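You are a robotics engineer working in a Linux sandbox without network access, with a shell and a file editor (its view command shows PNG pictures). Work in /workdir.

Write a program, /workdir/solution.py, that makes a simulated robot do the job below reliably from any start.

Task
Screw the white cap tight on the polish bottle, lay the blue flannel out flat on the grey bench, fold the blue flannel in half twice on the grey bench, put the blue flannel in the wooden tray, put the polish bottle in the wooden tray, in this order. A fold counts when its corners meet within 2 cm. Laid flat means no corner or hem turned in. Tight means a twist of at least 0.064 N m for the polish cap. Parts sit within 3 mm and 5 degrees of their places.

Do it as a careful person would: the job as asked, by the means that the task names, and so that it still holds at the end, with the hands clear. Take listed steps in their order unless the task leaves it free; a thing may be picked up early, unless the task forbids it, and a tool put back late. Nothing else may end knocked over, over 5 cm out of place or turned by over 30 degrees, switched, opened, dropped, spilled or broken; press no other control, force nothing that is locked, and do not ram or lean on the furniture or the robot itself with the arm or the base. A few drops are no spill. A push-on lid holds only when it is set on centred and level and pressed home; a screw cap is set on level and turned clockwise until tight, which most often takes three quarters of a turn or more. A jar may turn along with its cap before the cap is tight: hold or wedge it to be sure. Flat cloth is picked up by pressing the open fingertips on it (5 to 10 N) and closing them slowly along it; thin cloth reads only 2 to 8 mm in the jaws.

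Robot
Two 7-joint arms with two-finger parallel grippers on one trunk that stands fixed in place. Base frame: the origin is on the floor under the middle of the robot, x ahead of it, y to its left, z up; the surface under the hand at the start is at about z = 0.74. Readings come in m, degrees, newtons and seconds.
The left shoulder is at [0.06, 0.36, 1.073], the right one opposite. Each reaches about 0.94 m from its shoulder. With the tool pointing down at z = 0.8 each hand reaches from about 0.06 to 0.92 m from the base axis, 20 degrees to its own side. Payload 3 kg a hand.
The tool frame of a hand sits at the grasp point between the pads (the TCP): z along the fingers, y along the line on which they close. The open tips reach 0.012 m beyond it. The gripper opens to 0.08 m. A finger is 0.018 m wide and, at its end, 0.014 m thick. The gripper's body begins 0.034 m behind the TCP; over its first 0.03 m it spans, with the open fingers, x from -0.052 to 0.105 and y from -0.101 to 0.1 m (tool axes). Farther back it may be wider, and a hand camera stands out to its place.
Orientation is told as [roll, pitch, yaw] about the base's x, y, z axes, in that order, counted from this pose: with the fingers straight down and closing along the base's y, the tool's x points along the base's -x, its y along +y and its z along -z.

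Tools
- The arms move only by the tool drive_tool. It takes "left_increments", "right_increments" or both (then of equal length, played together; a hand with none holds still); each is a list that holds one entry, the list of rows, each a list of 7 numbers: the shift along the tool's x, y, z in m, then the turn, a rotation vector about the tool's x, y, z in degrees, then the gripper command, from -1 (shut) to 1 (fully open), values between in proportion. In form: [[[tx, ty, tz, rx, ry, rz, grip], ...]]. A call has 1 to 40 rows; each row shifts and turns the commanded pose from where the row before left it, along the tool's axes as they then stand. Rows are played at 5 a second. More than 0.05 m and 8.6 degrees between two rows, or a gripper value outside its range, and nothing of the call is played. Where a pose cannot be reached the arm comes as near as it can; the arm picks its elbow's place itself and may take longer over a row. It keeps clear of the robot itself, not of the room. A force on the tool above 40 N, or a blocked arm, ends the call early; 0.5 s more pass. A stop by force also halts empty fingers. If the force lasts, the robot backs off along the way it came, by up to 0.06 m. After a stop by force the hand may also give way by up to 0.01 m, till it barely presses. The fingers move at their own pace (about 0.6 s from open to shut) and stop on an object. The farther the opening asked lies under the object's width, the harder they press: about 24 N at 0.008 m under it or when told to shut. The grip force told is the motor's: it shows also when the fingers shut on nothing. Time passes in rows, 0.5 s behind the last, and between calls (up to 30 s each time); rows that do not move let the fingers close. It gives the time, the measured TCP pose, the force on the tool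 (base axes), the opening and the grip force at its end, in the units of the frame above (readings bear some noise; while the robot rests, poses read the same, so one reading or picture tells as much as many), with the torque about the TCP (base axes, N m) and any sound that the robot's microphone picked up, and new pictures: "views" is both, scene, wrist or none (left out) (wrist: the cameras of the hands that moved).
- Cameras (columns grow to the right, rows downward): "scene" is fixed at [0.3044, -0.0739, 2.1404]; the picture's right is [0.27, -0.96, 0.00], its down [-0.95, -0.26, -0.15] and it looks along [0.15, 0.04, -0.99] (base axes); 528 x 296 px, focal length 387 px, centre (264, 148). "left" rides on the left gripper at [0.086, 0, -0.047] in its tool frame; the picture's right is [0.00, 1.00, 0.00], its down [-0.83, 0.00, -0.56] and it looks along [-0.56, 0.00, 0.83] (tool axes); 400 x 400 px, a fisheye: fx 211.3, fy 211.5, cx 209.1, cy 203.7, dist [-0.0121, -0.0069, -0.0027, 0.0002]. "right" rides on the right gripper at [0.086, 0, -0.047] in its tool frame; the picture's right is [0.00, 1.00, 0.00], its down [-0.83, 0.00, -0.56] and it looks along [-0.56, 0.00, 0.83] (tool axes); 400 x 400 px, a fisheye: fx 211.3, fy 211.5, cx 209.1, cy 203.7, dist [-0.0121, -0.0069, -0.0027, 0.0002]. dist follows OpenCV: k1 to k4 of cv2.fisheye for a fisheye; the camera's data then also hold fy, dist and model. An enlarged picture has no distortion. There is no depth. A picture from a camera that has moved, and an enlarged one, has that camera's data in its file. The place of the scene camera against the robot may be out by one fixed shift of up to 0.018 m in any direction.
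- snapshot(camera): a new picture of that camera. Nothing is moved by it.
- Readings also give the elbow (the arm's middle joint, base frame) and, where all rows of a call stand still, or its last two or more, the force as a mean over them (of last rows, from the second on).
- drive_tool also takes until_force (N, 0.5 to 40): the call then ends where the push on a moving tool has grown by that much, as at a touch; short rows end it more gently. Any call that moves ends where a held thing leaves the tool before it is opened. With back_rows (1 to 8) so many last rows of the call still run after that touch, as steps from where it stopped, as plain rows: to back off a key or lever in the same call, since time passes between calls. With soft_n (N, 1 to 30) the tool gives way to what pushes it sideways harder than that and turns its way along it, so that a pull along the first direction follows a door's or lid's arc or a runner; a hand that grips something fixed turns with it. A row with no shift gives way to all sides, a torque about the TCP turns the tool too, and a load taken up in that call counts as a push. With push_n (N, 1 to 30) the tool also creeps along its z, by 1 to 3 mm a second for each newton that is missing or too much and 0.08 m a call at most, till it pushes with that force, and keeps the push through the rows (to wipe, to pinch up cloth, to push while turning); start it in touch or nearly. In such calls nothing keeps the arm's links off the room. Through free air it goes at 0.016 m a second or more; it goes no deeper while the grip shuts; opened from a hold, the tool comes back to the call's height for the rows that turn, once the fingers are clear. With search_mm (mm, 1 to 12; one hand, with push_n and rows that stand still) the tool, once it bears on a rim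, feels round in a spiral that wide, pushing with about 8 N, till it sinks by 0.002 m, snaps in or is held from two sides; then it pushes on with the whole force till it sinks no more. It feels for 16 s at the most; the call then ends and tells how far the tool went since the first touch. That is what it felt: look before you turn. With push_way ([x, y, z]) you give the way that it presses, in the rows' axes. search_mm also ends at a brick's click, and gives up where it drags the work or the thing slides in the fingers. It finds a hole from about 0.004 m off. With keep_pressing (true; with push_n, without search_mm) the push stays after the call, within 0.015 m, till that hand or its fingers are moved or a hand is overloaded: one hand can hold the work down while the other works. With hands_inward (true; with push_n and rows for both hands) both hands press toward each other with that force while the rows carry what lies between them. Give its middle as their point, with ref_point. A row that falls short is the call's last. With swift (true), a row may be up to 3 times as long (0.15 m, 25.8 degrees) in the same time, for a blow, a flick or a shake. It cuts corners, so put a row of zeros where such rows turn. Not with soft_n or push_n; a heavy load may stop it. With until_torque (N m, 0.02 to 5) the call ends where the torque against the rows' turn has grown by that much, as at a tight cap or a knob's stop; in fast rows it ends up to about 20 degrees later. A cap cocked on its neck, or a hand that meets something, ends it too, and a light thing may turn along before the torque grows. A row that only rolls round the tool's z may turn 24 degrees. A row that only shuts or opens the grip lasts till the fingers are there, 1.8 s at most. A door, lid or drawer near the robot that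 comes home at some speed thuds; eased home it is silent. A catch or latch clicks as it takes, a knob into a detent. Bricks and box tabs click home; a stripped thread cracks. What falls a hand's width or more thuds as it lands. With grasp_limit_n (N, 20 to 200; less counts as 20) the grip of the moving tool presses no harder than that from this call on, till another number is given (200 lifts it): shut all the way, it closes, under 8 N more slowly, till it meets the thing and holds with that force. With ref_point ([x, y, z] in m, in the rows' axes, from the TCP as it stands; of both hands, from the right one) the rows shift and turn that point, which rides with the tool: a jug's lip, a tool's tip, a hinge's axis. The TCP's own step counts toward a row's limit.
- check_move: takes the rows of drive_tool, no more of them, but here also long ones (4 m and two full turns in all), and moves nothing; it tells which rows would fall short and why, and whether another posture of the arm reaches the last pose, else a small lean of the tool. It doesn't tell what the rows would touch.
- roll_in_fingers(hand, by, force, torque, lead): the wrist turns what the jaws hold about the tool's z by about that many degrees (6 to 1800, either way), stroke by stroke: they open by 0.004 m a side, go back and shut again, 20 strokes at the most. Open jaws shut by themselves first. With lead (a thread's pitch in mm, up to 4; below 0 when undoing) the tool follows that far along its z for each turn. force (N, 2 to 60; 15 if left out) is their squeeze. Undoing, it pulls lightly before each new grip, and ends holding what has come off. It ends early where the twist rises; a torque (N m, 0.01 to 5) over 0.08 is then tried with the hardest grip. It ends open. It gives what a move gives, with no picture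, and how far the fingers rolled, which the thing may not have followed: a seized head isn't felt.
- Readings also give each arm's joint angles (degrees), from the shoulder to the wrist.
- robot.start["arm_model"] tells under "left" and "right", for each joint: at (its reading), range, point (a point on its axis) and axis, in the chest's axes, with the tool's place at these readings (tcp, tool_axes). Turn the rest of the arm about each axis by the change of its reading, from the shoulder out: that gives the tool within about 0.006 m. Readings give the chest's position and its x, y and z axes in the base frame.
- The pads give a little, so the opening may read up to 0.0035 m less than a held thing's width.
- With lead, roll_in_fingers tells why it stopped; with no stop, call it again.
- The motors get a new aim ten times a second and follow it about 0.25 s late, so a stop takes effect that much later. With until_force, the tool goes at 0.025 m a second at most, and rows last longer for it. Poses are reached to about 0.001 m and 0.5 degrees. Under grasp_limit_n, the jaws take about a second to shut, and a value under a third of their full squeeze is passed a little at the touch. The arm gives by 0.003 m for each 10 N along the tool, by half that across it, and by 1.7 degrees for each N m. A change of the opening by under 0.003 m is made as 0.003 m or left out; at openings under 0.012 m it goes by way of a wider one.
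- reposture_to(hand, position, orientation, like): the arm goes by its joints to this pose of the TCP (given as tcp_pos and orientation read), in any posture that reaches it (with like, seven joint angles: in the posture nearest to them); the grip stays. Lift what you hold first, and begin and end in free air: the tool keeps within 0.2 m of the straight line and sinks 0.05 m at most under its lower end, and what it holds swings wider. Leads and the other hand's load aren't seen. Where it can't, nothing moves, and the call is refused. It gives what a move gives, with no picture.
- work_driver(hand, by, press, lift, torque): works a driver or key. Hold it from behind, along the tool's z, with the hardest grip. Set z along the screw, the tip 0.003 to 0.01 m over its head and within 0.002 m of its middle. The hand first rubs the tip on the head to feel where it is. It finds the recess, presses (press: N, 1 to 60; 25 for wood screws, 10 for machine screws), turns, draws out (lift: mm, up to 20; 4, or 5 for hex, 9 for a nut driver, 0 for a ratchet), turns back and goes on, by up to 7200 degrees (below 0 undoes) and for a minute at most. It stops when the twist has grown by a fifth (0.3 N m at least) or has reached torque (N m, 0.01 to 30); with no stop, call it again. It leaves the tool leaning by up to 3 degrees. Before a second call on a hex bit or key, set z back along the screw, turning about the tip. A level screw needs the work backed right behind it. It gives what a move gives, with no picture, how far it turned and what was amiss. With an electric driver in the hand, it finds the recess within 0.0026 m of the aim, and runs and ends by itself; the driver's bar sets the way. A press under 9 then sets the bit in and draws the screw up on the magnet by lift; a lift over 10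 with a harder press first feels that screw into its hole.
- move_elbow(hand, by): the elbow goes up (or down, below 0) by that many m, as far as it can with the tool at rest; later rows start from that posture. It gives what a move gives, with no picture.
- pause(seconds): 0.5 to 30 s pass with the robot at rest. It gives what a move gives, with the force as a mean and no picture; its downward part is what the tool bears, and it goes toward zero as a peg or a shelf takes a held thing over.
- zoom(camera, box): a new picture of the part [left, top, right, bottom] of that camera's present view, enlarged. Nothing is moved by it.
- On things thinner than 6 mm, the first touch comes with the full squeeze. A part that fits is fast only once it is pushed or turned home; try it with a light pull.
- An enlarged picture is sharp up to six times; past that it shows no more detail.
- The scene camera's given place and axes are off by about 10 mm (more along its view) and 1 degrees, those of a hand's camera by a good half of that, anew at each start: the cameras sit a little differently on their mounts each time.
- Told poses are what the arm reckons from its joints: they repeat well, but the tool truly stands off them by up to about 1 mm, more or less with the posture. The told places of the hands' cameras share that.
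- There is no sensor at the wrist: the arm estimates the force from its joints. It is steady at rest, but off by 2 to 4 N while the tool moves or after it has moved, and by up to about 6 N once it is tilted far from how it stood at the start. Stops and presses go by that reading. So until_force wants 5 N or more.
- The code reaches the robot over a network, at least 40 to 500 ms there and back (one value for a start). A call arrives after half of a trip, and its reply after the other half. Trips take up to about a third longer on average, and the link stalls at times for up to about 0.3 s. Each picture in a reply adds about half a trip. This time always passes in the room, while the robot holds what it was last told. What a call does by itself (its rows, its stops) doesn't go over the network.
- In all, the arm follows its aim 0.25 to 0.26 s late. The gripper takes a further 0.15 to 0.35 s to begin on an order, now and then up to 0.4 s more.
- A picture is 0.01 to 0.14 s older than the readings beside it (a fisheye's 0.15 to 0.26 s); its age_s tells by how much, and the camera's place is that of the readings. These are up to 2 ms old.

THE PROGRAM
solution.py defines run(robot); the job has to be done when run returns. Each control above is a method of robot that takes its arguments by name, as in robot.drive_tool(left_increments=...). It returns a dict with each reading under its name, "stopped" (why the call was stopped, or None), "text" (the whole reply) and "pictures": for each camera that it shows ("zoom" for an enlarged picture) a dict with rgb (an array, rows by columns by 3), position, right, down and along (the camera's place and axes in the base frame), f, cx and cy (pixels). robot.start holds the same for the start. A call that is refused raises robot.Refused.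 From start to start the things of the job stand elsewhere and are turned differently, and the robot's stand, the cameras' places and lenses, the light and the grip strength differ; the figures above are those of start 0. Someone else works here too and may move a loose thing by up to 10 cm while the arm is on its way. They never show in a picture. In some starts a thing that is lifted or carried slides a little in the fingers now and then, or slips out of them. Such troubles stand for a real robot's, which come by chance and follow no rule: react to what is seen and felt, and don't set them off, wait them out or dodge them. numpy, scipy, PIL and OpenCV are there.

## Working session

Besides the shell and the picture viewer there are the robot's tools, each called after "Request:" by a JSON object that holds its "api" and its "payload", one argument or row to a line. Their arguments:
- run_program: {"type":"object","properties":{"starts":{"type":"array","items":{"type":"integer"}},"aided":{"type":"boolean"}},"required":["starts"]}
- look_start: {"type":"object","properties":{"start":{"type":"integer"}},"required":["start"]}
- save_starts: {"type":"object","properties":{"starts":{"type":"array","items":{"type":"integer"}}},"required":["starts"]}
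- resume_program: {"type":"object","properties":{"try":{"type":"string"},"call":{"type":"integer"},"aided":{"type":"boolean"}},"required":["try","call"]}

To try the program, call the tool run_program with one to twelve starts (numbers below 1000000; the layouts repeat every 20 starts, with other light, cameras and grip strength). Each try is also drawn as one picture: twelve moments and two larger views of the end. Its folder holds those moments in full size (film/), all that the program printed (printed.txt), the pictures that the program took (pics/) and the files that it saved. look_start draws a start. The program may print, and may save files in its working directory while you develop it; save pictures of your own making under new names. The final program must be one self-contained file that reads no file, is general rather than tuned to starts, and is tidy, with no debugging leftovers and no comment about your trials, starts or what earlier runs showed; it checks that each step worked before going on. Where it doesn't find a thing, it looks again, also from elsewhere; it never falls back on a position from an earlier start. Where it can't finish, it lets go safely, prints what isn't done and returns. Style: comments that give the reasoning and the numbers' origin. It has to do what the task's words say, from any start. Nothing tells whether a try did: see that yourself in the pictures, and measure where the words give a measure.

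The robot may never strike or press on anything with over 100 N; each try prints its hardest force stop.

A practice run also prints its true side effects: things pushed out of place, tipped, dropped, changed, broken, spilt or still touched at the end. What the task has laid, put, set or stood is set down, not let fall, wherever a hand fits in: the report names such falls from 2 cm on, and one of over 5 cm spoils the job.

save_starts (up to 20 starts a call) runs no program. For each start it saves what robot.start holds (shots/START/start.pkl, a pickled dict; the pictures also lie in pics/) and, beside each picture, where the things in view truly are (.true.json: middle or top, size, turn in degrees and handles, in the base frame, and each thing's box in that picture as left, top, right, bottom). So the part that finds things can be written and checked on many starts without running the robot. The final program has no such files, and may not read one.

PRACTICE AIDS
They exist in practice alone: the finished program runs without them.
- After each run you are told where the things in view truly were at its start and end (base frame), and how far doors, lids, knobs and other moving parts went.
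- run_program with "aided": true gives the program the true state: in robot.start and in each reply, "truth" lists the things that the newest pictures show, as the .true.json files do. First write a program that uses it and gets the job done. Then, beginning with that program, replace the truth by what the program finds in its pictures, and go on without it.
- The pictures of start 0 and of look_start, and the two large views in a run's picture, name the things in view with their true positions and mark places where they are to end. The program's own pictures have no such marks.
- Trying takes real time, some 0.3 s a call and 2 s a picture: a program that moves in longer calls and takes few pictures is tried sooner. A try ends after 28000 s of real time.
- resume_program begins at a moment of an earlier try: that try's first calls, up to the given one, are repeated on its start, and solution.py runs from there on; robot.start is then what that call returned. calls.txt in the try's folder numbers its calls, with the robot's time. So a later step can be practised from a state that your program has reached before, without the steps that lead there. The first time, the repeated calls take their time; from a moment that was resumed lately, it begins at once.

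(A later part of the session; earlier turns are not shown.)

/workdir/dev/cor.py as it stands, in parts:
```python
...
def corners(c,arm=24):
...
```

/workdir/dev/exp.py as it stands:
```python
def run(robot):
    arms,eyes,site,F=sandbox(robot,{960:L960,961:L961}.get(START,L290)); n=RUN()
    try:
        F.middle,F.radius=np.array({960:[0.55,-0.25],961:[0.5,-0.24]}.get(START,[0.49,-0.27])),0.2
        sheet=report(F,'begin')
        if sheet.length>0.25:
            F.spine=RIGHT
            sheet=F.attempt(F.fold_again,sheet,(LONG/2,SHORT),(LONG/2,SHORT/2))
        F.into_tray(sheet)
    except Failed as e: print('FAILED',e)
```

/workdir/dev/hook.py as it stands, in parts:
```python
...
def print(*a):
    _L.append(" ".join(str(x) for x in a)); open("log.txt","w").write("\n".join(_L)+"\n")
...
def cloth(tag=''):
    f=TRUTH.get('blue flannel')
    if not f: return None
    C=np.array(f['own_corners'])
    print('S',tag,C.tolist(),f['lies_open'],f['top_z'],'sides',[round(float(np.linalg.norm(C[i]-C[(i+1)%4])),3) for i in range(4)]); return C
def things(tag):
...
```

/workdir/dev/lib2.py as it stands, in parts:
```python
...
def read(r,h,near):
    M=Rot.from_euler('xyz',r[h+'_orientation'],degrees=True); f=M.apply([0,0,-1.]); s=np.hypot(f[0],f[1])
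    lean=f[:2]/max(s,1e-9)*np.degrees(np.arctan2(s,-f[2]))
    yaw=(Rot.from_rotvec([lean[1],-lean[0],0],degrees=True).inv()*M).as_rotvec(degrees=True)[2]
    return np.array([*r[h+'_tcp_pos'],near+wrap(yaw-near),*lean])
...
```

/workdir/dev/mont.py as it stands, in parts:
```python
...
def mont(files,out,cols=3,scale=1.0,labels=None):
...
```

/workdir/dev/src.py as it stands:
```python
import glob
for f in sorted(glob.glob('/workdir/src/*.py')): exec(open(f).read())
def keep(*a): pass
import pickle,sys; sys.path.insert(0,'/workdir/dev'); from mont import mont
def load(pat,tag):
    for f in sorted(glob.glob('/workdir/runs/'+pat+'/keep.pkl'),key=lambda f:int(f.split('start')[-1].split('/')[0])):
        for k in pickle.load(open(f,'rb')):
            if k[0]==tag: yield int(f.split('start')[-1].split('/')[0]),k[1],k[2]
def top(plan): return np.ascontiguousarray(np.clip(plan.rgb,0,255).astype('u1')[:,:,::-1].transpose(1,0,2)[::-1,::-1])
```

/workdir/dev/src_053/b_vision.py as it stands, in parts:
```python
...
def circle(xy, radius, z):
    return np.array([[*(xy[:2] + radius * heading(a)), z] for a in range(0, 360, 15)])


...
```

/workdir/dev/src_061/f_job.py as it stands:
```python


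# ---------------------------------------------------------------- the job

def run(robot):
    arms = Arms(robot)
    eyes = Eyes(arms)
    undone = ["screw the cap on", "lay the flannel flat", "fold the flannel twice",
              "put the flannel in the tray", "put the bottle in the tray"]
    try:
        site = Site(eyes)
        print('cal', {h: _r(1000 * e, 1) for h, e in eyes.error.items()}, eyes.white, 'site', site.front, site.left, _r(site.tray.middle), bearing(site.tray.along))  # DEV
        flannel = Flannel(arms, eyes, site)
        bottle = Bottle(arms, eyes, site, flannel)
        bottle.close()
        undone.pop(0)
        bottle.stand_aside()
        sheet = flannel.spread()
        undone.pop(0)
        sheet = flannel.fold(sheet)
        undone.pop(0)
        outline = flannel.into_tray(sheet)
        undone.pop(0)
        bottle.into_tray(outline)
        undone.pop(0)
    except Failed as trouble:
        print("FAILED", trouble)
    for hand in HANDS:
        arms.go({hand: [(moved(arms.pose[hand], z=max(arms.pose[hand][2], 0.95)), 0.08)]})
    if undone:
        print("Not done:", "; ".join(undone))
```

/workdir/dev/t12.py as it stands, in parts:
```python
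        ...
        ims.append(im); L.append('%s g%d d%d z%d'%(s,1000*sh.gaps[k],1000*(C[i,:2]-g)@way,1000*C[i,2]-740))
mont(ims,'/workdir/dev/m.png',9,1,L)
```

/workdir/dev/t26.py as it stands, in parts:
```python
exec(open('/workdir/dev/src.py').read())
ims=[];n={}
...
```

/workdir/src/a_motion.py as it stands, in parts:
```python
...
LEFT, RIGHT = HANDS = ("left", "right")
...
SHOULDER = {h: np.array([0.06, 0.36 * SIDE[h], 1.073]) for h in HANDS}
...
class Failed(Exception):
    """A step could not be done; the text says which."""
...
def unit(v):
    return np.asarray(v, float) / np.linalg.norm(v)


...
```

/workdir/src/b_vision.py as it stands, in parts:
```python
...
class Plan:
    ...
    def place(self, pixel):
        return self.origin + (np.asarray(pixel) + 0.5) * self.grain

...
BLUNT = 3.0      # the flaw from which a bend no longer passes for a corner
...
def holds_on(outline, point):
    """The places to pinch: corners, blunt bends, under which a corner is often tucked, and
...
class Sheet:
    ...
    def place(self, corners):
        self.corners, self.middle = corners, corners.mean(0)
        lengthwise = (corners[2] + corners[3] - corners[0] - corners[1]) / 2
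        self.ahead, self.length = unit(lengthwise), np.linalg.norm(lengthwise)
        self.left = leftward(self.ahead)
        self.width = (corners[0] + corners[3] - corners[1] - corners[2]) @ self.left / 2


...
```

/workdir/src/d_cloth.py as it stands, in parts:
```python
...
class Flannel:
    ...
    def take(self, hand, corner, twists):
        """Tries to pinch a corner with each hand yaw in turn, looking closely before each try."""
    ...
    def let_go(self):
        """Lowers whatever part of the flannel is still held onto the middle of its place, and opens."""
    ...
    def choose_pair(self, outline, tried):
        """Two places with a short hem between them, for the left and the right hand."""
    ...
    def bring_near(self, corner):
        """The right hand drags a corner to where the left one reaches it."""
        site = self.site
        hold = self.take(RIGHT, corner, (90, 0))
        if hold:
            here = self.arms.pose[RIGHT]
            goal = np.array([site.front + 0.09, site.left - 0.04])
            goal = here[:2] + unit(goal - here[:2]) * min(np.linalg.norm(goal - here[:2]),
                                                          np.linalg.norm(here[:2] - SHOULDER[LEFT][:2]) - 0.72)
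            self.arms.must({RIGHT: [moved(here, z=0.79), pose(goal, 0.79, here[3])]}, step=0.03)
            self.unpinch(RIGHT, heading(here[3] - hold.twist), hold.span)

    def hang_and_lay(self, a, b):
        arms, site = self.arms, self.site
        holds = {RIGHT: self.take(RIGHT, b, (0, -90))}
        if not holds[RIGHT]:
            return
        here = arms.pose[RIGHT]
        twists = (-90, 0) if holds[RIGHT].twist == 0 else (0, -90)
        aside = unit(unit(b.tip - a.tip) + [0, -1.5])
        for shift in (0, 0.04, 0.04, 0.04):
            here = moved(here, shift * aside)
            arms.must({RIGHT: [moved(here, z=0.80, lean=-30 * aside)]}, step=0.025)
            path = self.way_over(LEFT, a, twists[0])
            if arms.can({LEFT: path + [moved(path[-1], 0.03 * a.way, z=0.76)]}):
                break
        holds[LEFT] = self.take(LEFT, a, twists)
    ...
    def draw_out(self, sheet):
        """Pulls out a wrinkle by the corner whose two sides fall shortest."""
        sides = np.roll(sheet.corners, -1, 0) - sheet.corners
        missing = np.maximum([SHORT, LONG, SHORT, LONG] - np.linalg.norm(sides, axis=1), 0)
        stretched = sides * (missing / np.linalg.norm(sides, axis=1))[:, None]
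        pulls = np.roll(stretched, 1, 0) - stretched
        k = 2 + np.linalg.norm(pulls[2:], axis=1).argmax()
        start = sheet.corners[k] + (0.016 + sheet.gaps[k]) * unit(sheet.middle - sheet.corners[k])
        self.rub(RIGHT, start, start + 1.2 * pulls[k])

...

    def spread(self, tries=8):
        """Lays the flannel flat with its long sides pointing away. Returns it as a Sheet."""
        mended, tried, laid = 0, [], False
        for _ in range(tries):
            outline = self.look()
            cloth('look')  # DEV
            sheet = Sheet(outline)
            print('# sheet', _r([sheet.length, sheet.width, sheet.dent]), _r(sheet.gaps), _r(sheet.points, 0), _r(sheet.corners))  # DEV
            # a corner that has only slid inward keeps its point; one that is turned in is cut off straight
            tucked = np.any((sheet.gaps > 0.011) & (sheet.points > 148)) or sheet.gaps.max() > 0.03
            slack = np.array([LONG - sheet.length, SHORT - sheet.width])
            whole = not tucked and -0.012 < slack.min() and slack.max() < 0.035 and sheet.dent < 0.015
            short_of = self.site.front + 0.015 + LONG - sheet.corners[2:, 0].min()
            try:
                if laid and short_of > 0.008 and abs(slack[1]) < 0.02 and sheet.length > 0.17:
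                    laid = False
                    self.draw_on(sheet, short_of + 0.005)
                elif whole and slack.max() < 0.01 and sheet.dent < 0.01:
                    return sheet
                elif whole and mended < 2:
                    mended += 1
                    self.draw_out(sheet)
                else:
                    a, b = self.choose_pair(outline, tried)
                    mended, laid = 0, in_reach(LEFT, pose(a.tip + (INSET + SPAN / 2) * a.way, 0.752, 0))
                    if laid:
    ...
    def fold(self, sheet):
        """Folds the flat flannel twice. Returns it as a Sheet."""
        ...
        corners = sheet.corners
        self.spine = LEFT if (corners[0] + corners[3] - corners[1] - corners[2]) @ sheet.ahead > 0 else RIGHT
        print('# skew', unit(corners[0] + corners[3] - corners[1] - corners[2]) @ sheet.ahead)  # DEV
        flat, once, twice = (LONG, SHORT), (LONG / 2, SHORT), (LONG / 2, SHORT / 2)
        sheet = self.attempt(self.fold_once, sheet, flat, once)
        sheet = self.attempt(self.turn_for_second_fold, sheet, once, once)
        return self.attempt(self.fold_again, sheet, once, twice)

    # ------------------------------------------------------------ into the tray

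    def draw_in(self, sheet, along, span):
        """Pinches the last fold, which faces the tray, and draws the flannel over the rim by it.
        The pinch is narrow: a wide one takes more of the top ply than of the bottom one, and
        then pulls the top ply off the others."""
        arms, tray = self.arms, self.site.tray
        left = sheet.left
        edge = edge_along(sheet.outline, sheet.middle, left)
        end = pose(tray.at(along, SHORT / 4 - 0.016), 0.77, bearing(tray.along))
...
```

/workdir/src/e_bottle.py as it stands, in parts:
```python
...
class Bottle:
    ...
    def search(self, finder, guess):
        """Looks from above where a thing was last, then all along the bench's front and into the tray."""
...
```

```bash
cd /workdir; cat > dev/lk.py <<'EOF'
# montage of the 'look' plans before the flannel is flat: python3 dev/lk.py PATTERN [cols] [size]
exec(open('/workdir/dev/src.py').read())
ims=[];L=[];size=int(sys.argv[3]) if len(sys.argv)>3 else 300
for pat in sys.argv[1].split(','):
  done=set()
  for s,(rgb,origin,outline),T in load(pat,'look'):
    f=T.get('blue flannel')
    if s in done or outline is None: continue
    if f and f['lies_open']>0.975: done.add(s)
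    im=np.ascontiguousarray(rgb[:,:,::-1]); c=(outline.max(0)+outline.min(0))/2; o=c-0.27
    im=cv2.warpAffine(im,np.c_[np.eye(2),(origin-o)*1000],(540,540)); im=np.clip(im*1.3,0,255).astype('u1')
    im=np.ascontiguousarray(im.transpose(1,0,2)[::-1,::-1]); px=lambda p:(int(540-(p[1]-o[1])*1000),int(540-(p[0]-o[0])*1000))
    if f:
        for i,p in enumerate(f['own_corners']): cv2.circle(im,px(p),9,(0,0,255),2); cv2.putText(im,str(i),tuple(np.add(px(p),(8,-8)).tolist()),0,0.7,(0,0,255),2)
    for h in holds_on(outline,SHOULDER[LEFT][:2]): cv2.circle(im,px(h.tip),4,(0,255,0) if h.flaw<BLUNT else (0,255,255),-1)
    F=Flannel.__new__(Flannel); a,b=F.choose_pair(outline,[]); cv2.arrowedLine(im,px(a.tip),px(b.tip),(255,255,255),1,tipLength=0.04)
    ims.append(cv2.resize(im,(size,size),interpolation=cv2.INTER_AREA)); L.append('%d %.2f'%(s,f['lies_open'] if f else 0))
mont(ims,'/workdir/dev/m.png',int(sys.argv[2]) if len(sys.argv)>2 else 5,1,L)
EOF
python3 dev/lk.py 060_start971,060_start973 5 300; for r in 031 032 033 034 040 060; do echo $r; for d in runs/${r}_start*; do echo -n "${d##*start}:"; grep '^S look' $d/log.txt | awk '{for(i=1;i<=NF;i++) if($i ~ /\]\]$/){printf "%s ", $(i+1)}}'; echo -n "| "; done; echo; done
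```

```text
031
113:0.26 0.21 0.38 0.39 | 134:0.3 0.99 | 158:0.3 0.37 0.98 0.99 | 164:0.27 0.96 1.0 0.99 | 197:0.3 0.36 0.96 0.97 | 209:0.3 0.3 0.99 1.0 | 234:0.3 0.99 | 27:0.28 0.48 0.99 0.99 | 3:0.29 0.99 1.0 1.0 | 49:0.3 0.3 0.99 1.0 | 70:0.29 0.45 0.99 0.99 | 92:0.31 0.57 0.87 0.72 | 
032
249:| 274:| 290:| 307:| 324:| 353:| 378:| 392:| 403:| 437:| 456:| 465:| 
033
249:0.3 0.3 0.45 0.54 0.73 0.68 | 274:0.3 1.0 | 290:0.29 0.45 0.99 | 307:0.28 0.5 0.99 | 324:0.27 0.98 | 353:0.26 0.96 0.98 | 378:0.3 0.38 0.94 0.35 | 392:0.31 0.58 0.86 1.0 1.0 | 403:0.29 0.99 0.99 | 437:0.3 0.97 | 456:0.3 0.44 0.62 0.98 1.0 1.0 | 465:0.26 0.98 | 
034
494:0.3 0.99 | 517:0.3 0.98 | 525:0.26 0.94 0.97 | 544:0.27 0.97 0.96 0.96 0.96 0.98 | 567:0.28 0.56 0.99 | 590:0.29 0.45 0.98 | 613:0.26 0.78 0.97 0.99 0.99 0.89 | 626:0.27 0.34 0.28 0.17 0.21 0.21 | 655:0.29 0.84 0.55 0.56 0.56 0.43 | 661:0.26 0.38 0.98 | 682:0.3 0.38 0.95 0.69 0.71 0.72 | 700:0.3 0.94 0.97 | 
040
730:0.29 0.45 0.99 | 749:0.3 0.98 0.99 | 778:0.3 0.37 0.99 0.99 | 785:0.26 0.93 0.96 | 803:0.29 0.99 0.99 | 834:0.3 0.98 | 847:0.28 0.49 0.99 | 862:0.3 0.45 0.98 0.71 0.49 0.63 | 897:0.3 0.98 | 901:0.26 0.37 0.93 0.94 0.95 0.94 | 932:0.31 0.56 0.9 0.99 | 956:0.3 0.44 0.62 0.99 0.89 0.88 | 
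060
960:0.3 0.99 1.0 | 961:0.26 0.37 0.98 | 962:0.3 0.39 0.99 | 963:0.29 0.99 0.99 0.93 0.97 0.99 | 965:| 966:| 968:| 969:0.3 0.99 0.99 | 971:0.24 0.54 0.72 0.29 0.58 0.57 0.59 0.61 | 972:| 973:0.26 0.69 0.55 0.58 0.6 0.95 0.98 | 976:| 
```

View /workdir/dev/m.png

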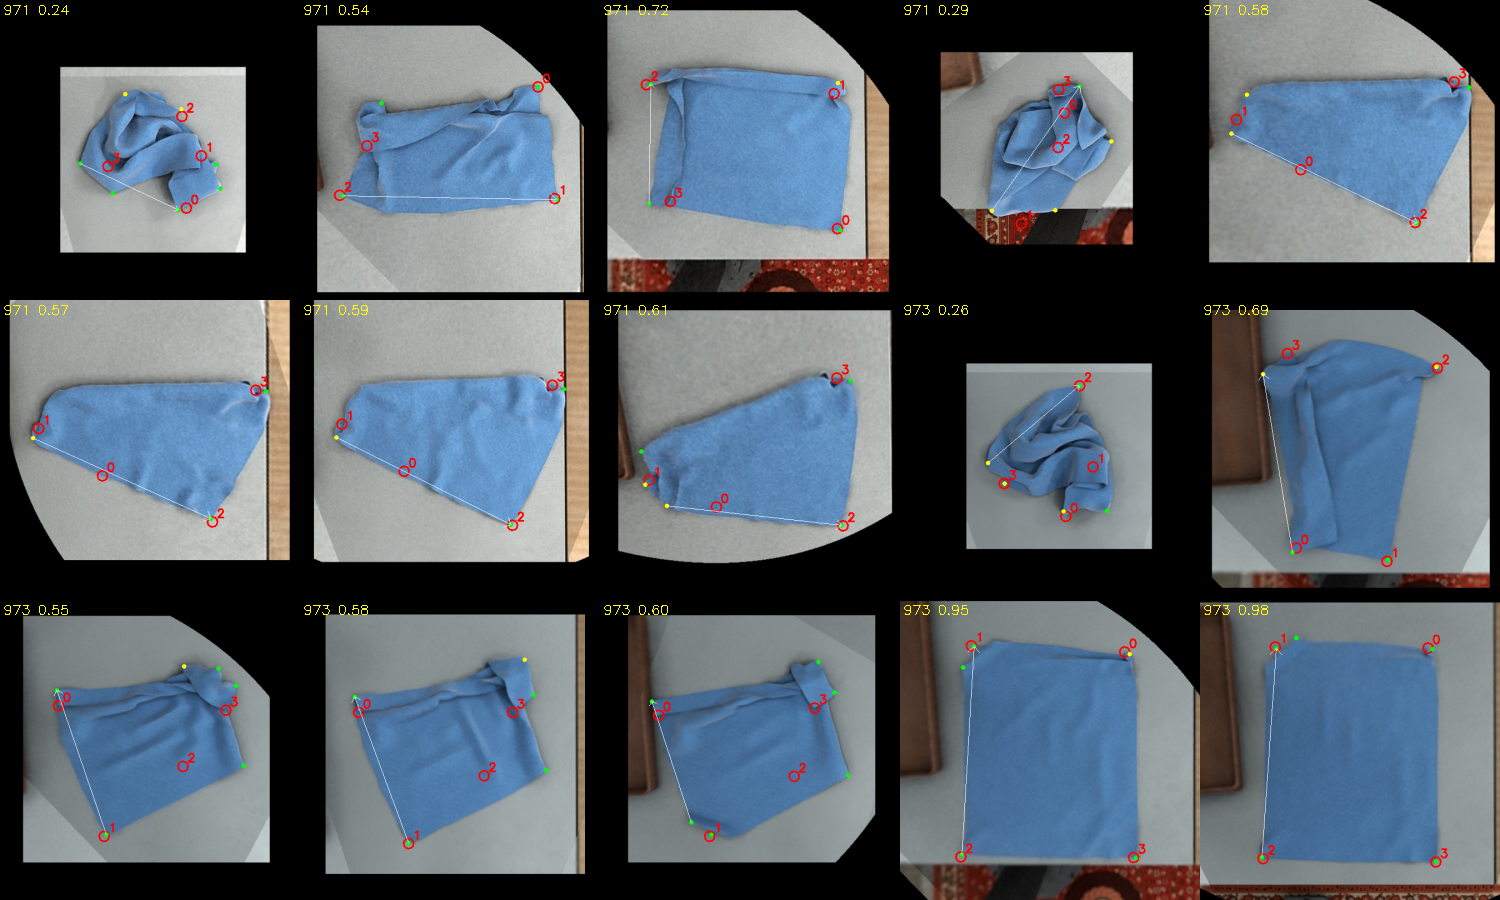

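```bash
cd /workdir; awk '/^S look/{n++} n>=3' runs/060_start971/log.txt | grep -v "survey\|^S\|park" | cut -c1-210 | head -75
```

```text
# sheet [0.264, 0.336, 0.008] [0.0, 0.007, 0.023, 0.006] [111.0, 96.0, 147.0, 152.0] [[0.505, -0.114], [0.449, -0.455], [0.728, -0.478], [0.751, -0.153]]
123 take:757 check every row is in reach
124 take:759 t259+6.8(7) r[0.736, -0.139, 0.861][0, 0, -58] w34.0 F[0, 1, 0]  
take right 0 [0.722, -0.109] [0.546, -0.838] 2.626825319363074
125 pinch:741 t260+1.0(1) r[0.737, -0.133, 0.82][0, 0, -57] w34.0 F[-1, 1, -2]  
126 press:725 t261+0.9(2) r[0.738, -0.134, 0.763][0, 0, -57] w34.0 F[0, 1, 1]  
127 press:726 t263+2.0(6) r[0.739, -0.133, 0.757][0, 0, -57] w34.0 F[0, -1, 1] stopped in row 7 (right hand): the force on the tool changed by as much as was asked; the commanded pose now l 
128 stroke:733 t266+2.5(8) r[0.748, -0.145, 0.756][0, 0, -57] w2.4 F[-2, 1, 6]  
129 pinch:744 t267+0.8(3) r[0.748, -0.148, 0.776][0, 0, -57] w2.2 F[1, -1, -2]  
130 hang_and_lay:847 t268+1.3(5) r[0.748, -0.147, 0.801][0, 30, -57] w2.2 F[-1, 0, -2]  
131 hang_and_lay:849 check every row is in reach
132 take:757 check every row is in reach
133 take:759 t272+4.3(12) l[0.52, -0.135, 0.86][0, 0, -145] w34.3 F[0, 0, 0]  
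take left -90 [0.534, -0.103] [0.534, -0.846] 0.3174321613920003
134 pinch:741 t273+1.0(3) l[0.549, -0.128, 0.821][0, 0, -148] w34.3 F[0, 0, 1]  
135 press:725 t274+0.9(3) l[0.55, -0.128, 0.762][0, 0, -148] w34.3 F[1, 1, 0]  
136 press:726 t276+1.9(5) l[0.55, -0.128, 0.755][0, 0, -148] w34.3 F[1, 0, 2] stopped in row 6 (left hand): the force on the tool changed by as much as was asked; the commanded pose now li 
137 stroke:733 t279+2.6(8) l[0.559, -0.142, 0.755][0, 0, -148] w0.0 F[-2, 3, 6]  
138 pinch:744 t279+0.7(2) l[0.558, -0.142, 0.776][0, 0, -148] w0.0 F[0, 1, -1]  
139 take:757 check every row is in reach
140 take:759 t283+3.8(10) l[0.55, -0.128, 0.86][0, 0, -58] w34.0 F[0, 0, -1]  
take left 0 [0.538, -0.114] [0.581, -0.814] 0.8443261913295818
141 pinch:741 t284+0.9(2) l[0.554, -0.138, 0.82][0, 0, -54] w34.0 F[1, 2, -1]  
142 press:725 t285+1.1(3) l[0.555, -0.138, 0.762][0, 0, -55] w34.0 F[0, 0, 2]  
143 press:726 t287+1.8(5) l[0.555, -0.138, 0.755][0, 0, -55] w34.0 F[1, 0, 2] stopped in row 7 (left hand): the force on the tool changed by as much as was asked; the commanded pose now li 
144 stroke:733 t290+2.6(8) l[0.565, -0.152, 0.755][0, 0, -55] w2.7 F[-1, 4, 8]  
145 pinch:744 t290+0.7(3) l[0.564, -0.151, 0.776][0, 0, -55] w2.4 F[1, 1, 0]  
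146 hang_and_lay:870 t297+6.8(27) l[0.385, -0.102, 1.13][7, -7, -135] w2.4 F[2, 1, 0] r[0.385, -0.332, 1.13][-7, -7, 136] w2.2 F[2, 2, -2]  
147 hang_and_lay:871 t300+3.2(12) r[0.385, -0.378, 1.13][-7, -7, 136] w0.0 F[2, -2, 0] stopped in row 13 (right hand): the force on the tool changed by as much as was asked; the commanded pose now  
# trouble the flannel is not in both hands
148 let_go:788 t302+1.3(4) r[0.385, -0.378, 1.15][-7, -7, 136] w40.2 F[0, -1, -1]  
150 let_go:795 t308+4.2(17) l[0.605, -0.211, 0.789][7, -8, -135] w2.4 F[0, 0, 0]  
151 let_go:798 t310+2.3(9) l[0.605, -0.211, 0.881][7, -7, -135] w39.4 F[1, 1, 0]  
# sheet [0.234, 0.153, 0.019] [0.037, 0.045, 0.005, 0.024] [172.0, 172.0, 91.0, 160.0] [[0.474, -0.021], [0.355, -0.116], [0.523, -0.275], [0.649, -0.18]]
155 take:757 check every row is in reach
156 take:759 t320+3.0(4) r[0.605, -0.194, 0.86][0, 0, 138] w34.0 F[-1, 1, -1]  
take right 0 [0.627, -0.213] [-0.744, 0.668] 1.255822260504793
157 pinch:741 t321+0.7(1) r[0.606, -0.193, 0.821][0, 0, 138] w34.0 F[1, 0, -1]  
158 press:725 t322+1.0(3) r[0.606, -0.194, 0.762][0, 0, 138] w34.0 F[-1, 1, -1]  
159 press:726 t324+1.9(7) r[0.606, -0.193, 0.755][0, 0, 138] w34.0 F[0, 0, 0] stopped in row 6 (right hand): the force on the tool changed by as much as was asked; the commanded pose now l 
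160 stroke:733 t326+2.5(12) r[0.595, -0.183, 0.755][0, 0, 138] w1.9 F[2, 0, 6]  
161 pinch:744 t327+0.8(4) r[0.593, -0.184, 0.776][0, 0, 138] w1.6 F[0, 2, -2]  
162 hang_and_lay:847 t328+1.5(8) r[0.593, -0.182, 0.801][-14, -26, 141] w1.6 F[0, 1, 0]  
163 hang_and_lay:849 check every row is in reach
164 take:757 check every row is in reach
165 take:759 t332+4.1(18) l[0.42, -0.077, 0.86][0, 0, -137] w33.5 F[0, 0, -1]  
take left -90 [0.403, -0.059] [0.674, -0.739] 3.0
166 pinch:741 t333+0.7(3) l[0.423, -0.08, 0.82][0, 0, -138] w33.5 F[0, 2, 0]  
167 press:725 t334+1.0(4) l[0.422, -0.081, 0.762][0, 0, -138] w33.5 F[0, 2, 1]  
168 press:726 t336+1.9(7) l[0.423, -0.081, 0.754][0, 0, -138] w33.5 F[1, 2, 1] stopped in row 7 (left hand): the force on the tool changed by as much as was asked; the commanded pose now li 
169 stroke:733 t339+2.6(11) l[0.434, -0.093, 0.754][0, 0, -137] w3.0 F[0, 4, 7]  
170 pinch:744 t339+0.7(3) l[0.435, -0.092, 0.777][0, 0, -137] w2.7 F[0, 1, 0]  
171 hang_and_lay:870 t344+4.4(21) l[0.387, -0.101, 1.13][7, 7, 135] w2.2 F[1, 1, -1] r[0.385, -0.332, 1.129][-7, -7, 136] w1.6 F[-1, 0, -2]  
172 hang_and_lay:871 t351+7.7(27) r[0.384, -0.473, 1.13][-7, -7, 136] w1.6 F[0, 1, 0]  
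apart 0.36729999999999996 {'left': 0.0022, 'right': 0.0016}
173 hang_and_lay:889 t356+4.9(20) l[0.704, -0.095, 0.777][-1, 4, 135] w2.2 F[0, 1, -1] r[0.704, -0.465, 0.776][0, 0, 135] w1.6 F[0, 2, 0]  
174 unpinch:773 t358+1.7(6) l[0.689, -0.11, 0.758][-1, 4, 135] w2.2 F[1, 2, 2]  
175 unpinch:774 t359+1.3(5) l[0.69, -0.11, 0.756][-1, 4, 135] w2.2 F[1, 0, 1] stopped in row 4 (left hand): the force on the tool changed by as much as was asked; the commanded pose now li 
176 stroke:733 t362+2.6(10) l[0.72, -0.081, 0.755][-1, 4, 135] w34.6 F[-1, -2, 5]  
177 unpinch:776 t363+0.9(4) l[0.72, -0.079, 0.793][-1, 4, 135] w34.3 F[0, 0, 0]  
178 unpinch:773 t364+1.7(7) r[0.69, -0.45, 0.757][0, 0, 135] w1.6 F[0, -1, 0]  
179 unpinch:774 t366+1.3(5) r[0.69, -0.45, 0.757][0, 0, 135] w1.6 F[-1, 0, 1] stopped in row 4 (right hand): the force on the tool changed by as much as was asked; the commanded pose now l 
180 stroke:733 t368+2.5(10) r[0.721, -0.48, 0.756][0, 0, 135] w33.8 F[-2, 2, 4]  
181 unpinch:776 t369+0.9(4) r[0.72, -0.481, 0.793][0, 0, 135] w34.0 F[0, 1, -2]  
# sheet [0.225, 0.335, 0.034] [0.084, 0.0, 0.041, 0.001] [131.0, 107.0, 131.0, 174.0] [[0.692, 0.013], [0.499, -0.403], [0.757, -0.535], [0.748, -0.179]]
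185 take:757 check every row is in reach
186 take:759 t384+5.1(6) r[0.524, -0.394, 0.86][0, 0, 19] w34.0 F[-2, 0, 0]  
take right 0 [0.5, -0.4] [0.947, 0.322] 0.3888242177704604
187 pinch:741 t385+0.9(1) r[0.528, -0.391, 0.82][0, 0, 19] w34.0 F[0, 1, -1]  
188 press:725 t386+1.0(2) r[0.527, -0.391, 0.762][0, 0, 19] w34.0 F[0, 1, 0]  
189 press:726 t388+1.9(6) r[0.528, -0.391, 0.754][0, 0, 19] w34.0 F[0, 1, 1] stopped in row 7 (right hand): the force on the tool changed by as much as was asked; the commanded pose now l 
190 stroke:733 t390+2.5(9) r[0.544, -0.386, 0.754][0, 0, 18] w0.0 F[-3, -1, 8]  
191 pinch:744 t391+0.8(3) r[0.543, -0.385, 0.776][0, 0, 18] w0.0 F[1, 1, -3]  
192 take:757 check every row is in reach
193 take:759 t395+3.8(5) r[0.529, -0.391, 0.861][0, 0, -71] w34.0 F[0, 1, -2]  
```

```bash
cd /workdir; cat > dev/fs2.py <<'EOF'
import glob,re,collections,sys,numpy as np
C=collections.Counter(); ap=[]
for f in sorted(sum((glob.glob('/workdir/runs/%s*/log.txt'%p) for p in sys.argv[1].split(',')),[])):
    L=open(f).read().split('\n')
    for i,l in enumerate(L):
        m=re.match(r'take (\w+) (-?\d+) .* ([\d.]+)$',l)
        if m:
            for l2 in L[i+1:i+8]:
                if ' pinch:' in l2 and 'stroke' in L[L.index(l2)-1]:
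                    w=float(re.search(r' w([\d.]+)',l2)[1]); C[(m[1],m[2],'sharp' if float(m[3])<3 else 'blunt','ok' if w>1.5 else 'miss')]+=1; break
        if l.startswith('apart'): C['hang ok']+=1; ap.append(round(float(l.split()[1]),3))
        if l.startswith('# trouble'): C[l[:60]]+=1
        if 'not in both hands' in l: print(f.split('/')[-2],re.findall(r' w([\d.]+)',L[i-2]),L[i-1][:100])
for k in sorted(C,key=str): print(k,C[k])
print(sorted(ap))
EOF
python3 dev/fs2.py 030,031,033,034,040,060
```

```text
034_start517 ['0.0'] S pinch [[0.361, -0.34, 0.746], [0.646, -0.376, 0.744], [0.648, -0.407, 0.743], [0.373, -0.382, 0.74
034_start626 ['1.0', '3.8'] 88 hang_and_lay:831 t178+0.8(4) r[0.25, -0.489, 1.13][-7, -7, 135] w3.8 F[-2, -1, -2] stopped in row
040_start847 ['2.3'] 66 fold_once:987 t146+0.9(3) l[0.544, -0.183, 0.76][0, 0, -96] w2.3 F[0, 0, 0] r[0.512, -0.461, 0.76
060_start971 ['2.4', '2.2'] 147 hang_and_lay:871 t300+3.2(12) r[0.385, -0.378, 1.13][-7, -7, 136] w0.0 F[2, -2, 0] stopped in ro
# trouble a pose was out of reach 21
# trouble stopped in row 1 (left hand): the force on the too 1
# trouble stopped in row 12 (right hand): the force on the t 1
# trouble stopped in row 2 (left hand): the force on the too 4
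# trouble stopped in row 2 (right hand): the force on the to 1
# trouble stopped in row 22 (right hand): the force on the t 1
# trouble stopped in row 3 (left hand): the force on the too 5
# trouble stopped in row 31 (right hand): the force on the t 1
# trouble stopped in row 4 (right hand): the held thing left 1
# trouble stopped in row 6 (right hand): the force on the to 1
# trouble the bottle is not where it was 8
# trouble the cap is not to be seen 8
# trouble the cap is not where it was 10
# trouble the flannel is not in both hands 2
# trouble the jaws do not hold what they should 2
('left', '-90', 'blunt', 'miss') 1
('left', '-90', 'blunt', 'ok') 13
('left', '-90', 'sharp', 'miss') 9
('left', '-90', 'sharp', 'ok') 53
('left', '0', 'blunt', 'ok') 1
('left', '0', 'sharp', 'miss') 4
('left', '0', 'sharp', 'ok') 11
('right', '-90', 'blunt', 'ok') 2
('right', '-90', 'sharp', 'miss') 7
('right', '-90', 'sharp', 'ok') 7
('right', '0', 'blunt', 'miss') 3
('right', '0', 'blunt', 'ok') 14
('right', '0', 'sharp', 'miss') 14
('right', '0', 'sharp', 'ok') 70
('right', '90', 'blunt', 'ok') 3
('right', '90', 'sharp', 'miss') 2
('right', '90', 'sharp', 'ok') 27
hang ok 75
[0.213, 0.215, 0.221, 0.229, 0.229, 0.23, 0.232, 0.232, 0.235, 0.237, 0.241, 0.242, 0.242, 0.242, 0.243, 0.249, 0.249, 0.251, 0.251, 0.252, 0.252, 0.253, 0.253, 0.255, 0.255, 0.255, 0.256, 0.256, 0.256, 0.257, 0.257, 0.257, 0.257, 0.258, 0.258, 0.259, 0.259, 0.259, 0.259, 0.26, 0.26, 0.261, 0.261, 0.261, 0.262, 0.262, 0.262, 0.263, 0.263, 0.263, 0.264, 0.264, 0.265, 0.265, 0.266, 0.267, 0.267, 0.268, 0.268, 0.268, 0.27, 0.271, 0.273, 0.287, 0.32, 0.32, 0.321, 0.33, 0.34, 0.345, 0.348, 0.352, 0.357, 0.365, 0.367]
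```

```bash
cd /workdir; cat > dev/fs3.py <<'EOF'
import glob,re,collections,sys,numpy as np,ast
C=collections.defaultdict(list)
for f in sorted(sum((glob.glob('/workdir/runs/%s*/log.txt'%p) for p in sys.argv[1].split(',')),[])):
    L=open(f).read().split('\n')
    for i,l in enumerate(L):
        m=re.match(r'take (\w+) (-?\d+) (\[.*?\]) (\[.*?\]) ([\d.]+)$',l)
        if m and L[i+1].startswith('S'):
            T=np.array(ast.literal_eval(re.search(r'\[\[.*\]\]',L[i+1])[0])); tip=np.array(ast.literal_eval(m[3]))
            d=np.linalg.norm(T[:,:2]-tip,axis=1); k=d.argmin() if d.min()<0.012 else -1
            for j in range(i+1,min(i+9,len(L))):
                if ' pinch:' in L[j] and 'stroke' in L[j-1]:
                    w=float(re.search(r' w([\d.]+)',L[j])[1]); C[(int(k),abs(int(m[2])))].append(w); break
for k in sorted(C): print(k,len(C[k]),'miss',sum(w<=1.5 for w in C[k]),sorted(C[k]))
EOF
python3 dev/fs3.py 02,030,031,033,034,040,060
```

```text
(-1, 0) 27 miss 7 [0.0, 0.0, 0.0, 0.0, 0.0, 0.0, 1.0, 1.6, 1.8, 1.8, 2.1, 2.1, 2.1, 2.2, 2.2, 2.3, 2.4, 2.4, 2.5, 2.6, 2.8, 2.8, 2.8, 3.3, 3.8, 3.8, 4.9]
(-1, 90) 39 miss 6 [0.0, 0.0, 0.0, 0.0, 0.0, 0.2, 2.0, 2.1, 2.1, 2.2, 2.2, 2.2, 2.2, 2.3, 2.3, 2.4, 2.4, 2.4, 2.4, 2.4, 2.4, 2.4, 2.4, 2.6, 2.6, 2.6, 2.6, 2.6, 2.7, 2.7, 2.7, 2.7, 2.8, 2.9, 3.0, 3.5, 3.5, 3.6, 7.5]
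(0, 0) 12 miss 0 [2.2, 2.2, 2.4, 2.4, 2.5, 2.5, 2.6, 2.6, 2.7, 2.7, 2.9, 3.0]
(0, 90) 2 miss 2 [0.0, 0.0]
(1, 0) 8 miss 6 [0.0, 0.0, 0.0, 0.0, 0.1, 0.6, 2.4, 2.5]
(1, 90) 11 miss 1 [0.0, 2.2, 2.3, 2.3, 2.3, 2.4, 2.5, 2.6, 2.6, 2.8, 2.8]
(2, 0) 126 miss 3 [0.0, 0.0, 0.0, 1.7, 2.0, 2.0, 2.0, 2.1, 2.2, 2.2, 2.2, 2.2, 2.2, 2.2, 2.2, 2.2, 2.2, 2.2, 2.2, 2.3, 2.3, 2.3, 2.3, 2.3, 2.3, 2.4, 2.4, 2.4, 2.4, 2.4, 2.4, 2.4, 2.4, 2.4, 2.4, 2.4, 2.4, 2.4, 2.4, 2.4, 2.4, 2.4, 2.4, 2.4, 2.4, 2.4, 2.4, 2.4, 2.4, 2.4, 2.4, 2.4, 2.4, 2.5, 2.5, 2.5, 2.5, 2.5, 2.5, 2.5, 2.5, 2.5, 2.5, 2.5, 2.5, 2.5, 2.5, 2.5, 2.5, 2.5, 2.5, 2.5, 2.5, 2.5, 2.6, 2.6, 2.6, 2.6, 2.6, 2.6, 2.6, 2.6, 2.6, 2.6, 2.6, 2.6, 2.6, 2.6, 2.6, 2.6, 2.6, 2.6, 2.6, 2.6, 2.6, 2.6, 2.7, 2.7, 2.7, 2.7, 2.7, 2.7, 2.7, 2.7, 2.7, 2.7, 2.7, 2.7, 2.7, 2.8, 2.8, 2.8, 2.8, 2.8, 2.8, 2.8, 2.9, 2.9, 2.9, 2.9, 2.9, 2.9, 3.0, 3.0, 3.2, 3.2]
(2, 90) 11 miss 10 [0.0, 0.0, 0.0, 0.0, 0.0, 0.0, 0.0, 0.0, 0.0, 0.5, 2.4]
(3, 0) 7 miss 6 [0.0, 0.0, 0.0, 0.0, 0.0, 0.3, 2.6]
(3, 90) 115 miss 4 [0.0, 0.0, 0.0, 0.0, 1.8, 1.9, 1.9, 1.9, 1.9, 2.0, 2.0, 2.0, 2.1, 2.1, 2.1, 2.1, 2.2, 2.2, 2.2, 2.2, 2.2, 2.2, 2.2, 2.2, 2.2, 2.2, 2.2, 2.2, 2.2, 2.2, 2.2, 2.2, 2.3, 2.3, 2.3, 2.3, 2.3, 2.3, 2.3, 2.3, 2.3, 2.3, 2.4, 2.4, 2.4, 2.4, 2.4, 2.4, 2.4, 2.4, 2.4, 2.4, 2.4, 2.4, 2.4, 2.4, 2.4, 2.4, 2.4, 2.4, 2.5, 2.5, 2.5, 2.5, 2.5, 2.5, 2.5, 2.5, 2.5, 2.5, 2.5, 2.5, 2.5, 2.5, 2.5, 2.5, 2.5, 2.5, 2.5, 2.5, 2.6, 2.6, 2.6, 2.6, 2.6, 2.6, 2.6, 2.6, 2.6, 2.6, 2.6, 2.6, 2.6, 2.7, 2.7, 2.7, 2.7, 2.7, 2.7, 2.7, 2.7, 2.7, 2.7, 2.7, 2.7, 2.8, 2.8, 2.8, 2.8, 2.8, 2.9, 2.9, 2.9, 2.9, 3.0]
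```

```bash
cd /workdir; python3 - <<'EOF'
p='src/d_cloth.py'; s=open(p).read()
s=s.replace("self.take(RIGHT, corner, (90, 0))","self.take(RIGHT, corner, (90, 0, 90))").replace("self.take(RIGHT, b, (0, -90))","self.take(RIGHT, b, (0, -90, 0))")
s=s.replace("twists = (-90, 0) if holds[RIGHT].twist == 0 else (0, -90)","twists = (-90, 0, -90) if holds[RIGHT].twist == 0 else (0, -90, 0)")
s=s.replace('''        """Pulls out a wrinkle by the corner whose two sides fall shortest."""
''','''        """Pulls out a wrinkle by the corner that lies farthest short of its place."""
''').replace('''        pulls = np.roll(stretched, 1, 0) - stretched
        k = 2 + np.linalg.norm(pulls[2:], axis=1).argmax()
''','''        out = np.array([unit(corner - sheet.middle) for corner in sheet.corners])
        pulls = np.roll(stretched, 1, 0) - stretched + sheet.gaps[:, None] * out
        k = np.argmax(np.linalg.norm(pulls, axis=1) * [0.5, 0.5, 1, 1])
''').replace("start = sheet.corners[k] + (0.016 + sheet.gaps[k]) * unit(sheet.middle - sheet.corners[k])","start = sheet.corners[k] - (0.016 + sheet.gaps[k]) * out[k]")
s=s.replace("def spread(self, tries=8):","def spread(self, tries=16):")
s=s.replace("if laid and short_of > 0.008 and abs(slack[1]) < 0.02 and sheet.length > 0.17:","if laid and overhangs and short_of > 0.008 and abs(slack[1]) < 0.02 and sheet.length > 0.17:")
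s=s.replace('''            short_of = self.site.front''','''            overhangs = sheet.corners[:2, 0].min() < self.site.front + 0.012
            short_of = self.site.front''')
s=s.replace("elif whole and slack.max() < 0.01 and sheet.dent < 0.01:","elif whole and slack.max() < 0.01 and sheet.dent < 0.01 and sheet.gaps.max() < (0.018 if mended else 0.014):")
open(p,'w').write(s)
p='src/f_job.py'; s=open(p).read()
s=s.replace('''        sheet = flannel.spread()
        undone.pop(0)
        sheet = flannel.fold(sheet)
        undone.pop(0)
''','''        sheet = flannel.spread_and_fold()
        del undone[:2]
''')
open(p,'w').write(s)
p='src/d_cloth.py'; s=open(p).read()
s=s.replace('''    # ------------------------------------------------------------ into the tray
''','''    def spread_and_fold(self):
        """A fold that comes out uneven is undone by laying the flannel out anew."""
        for _ in range(3):
            sheet = self.spread()
            try:
                return self.fold(sheet)
            except Failed as trouble:
                print('# trouble', trouble)  # DEV
                self.let_go()
        raise Failed("the flannel's folds do not come out even")

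    # ------------------------------------------------------------ into the tray
''')
open(p,'w').write(s)
EOF
cp dev/exp_full.py dev/exp.py; sh dev/mk.sh; for s in 980 982 984 991; do python3 dev/mock.py $s FAILED Not '# trouble' '# outside' | tail -4 & done; wait
```

```text
980 t=396
# outside -0.02231441367940984 [0.195, 0.156, 0.0] [0.001, 0.001, 0.0, 0.001]
991 t=413
# outside -0.022413690746687726 [0.195, 0.156, 0.0] [0.001, 0.001, 0.001, 0.001]
982 t=416
# outside -0.022140803115540314 [0.195, 0.156, 0.001] [0.001, 0.001, 0.001, 0.001]
984 t=407
# outside -0.022035978474626156 [0.195, 0.156, 0.001] [0.001, 0.001, 0.001, 0.001]
```

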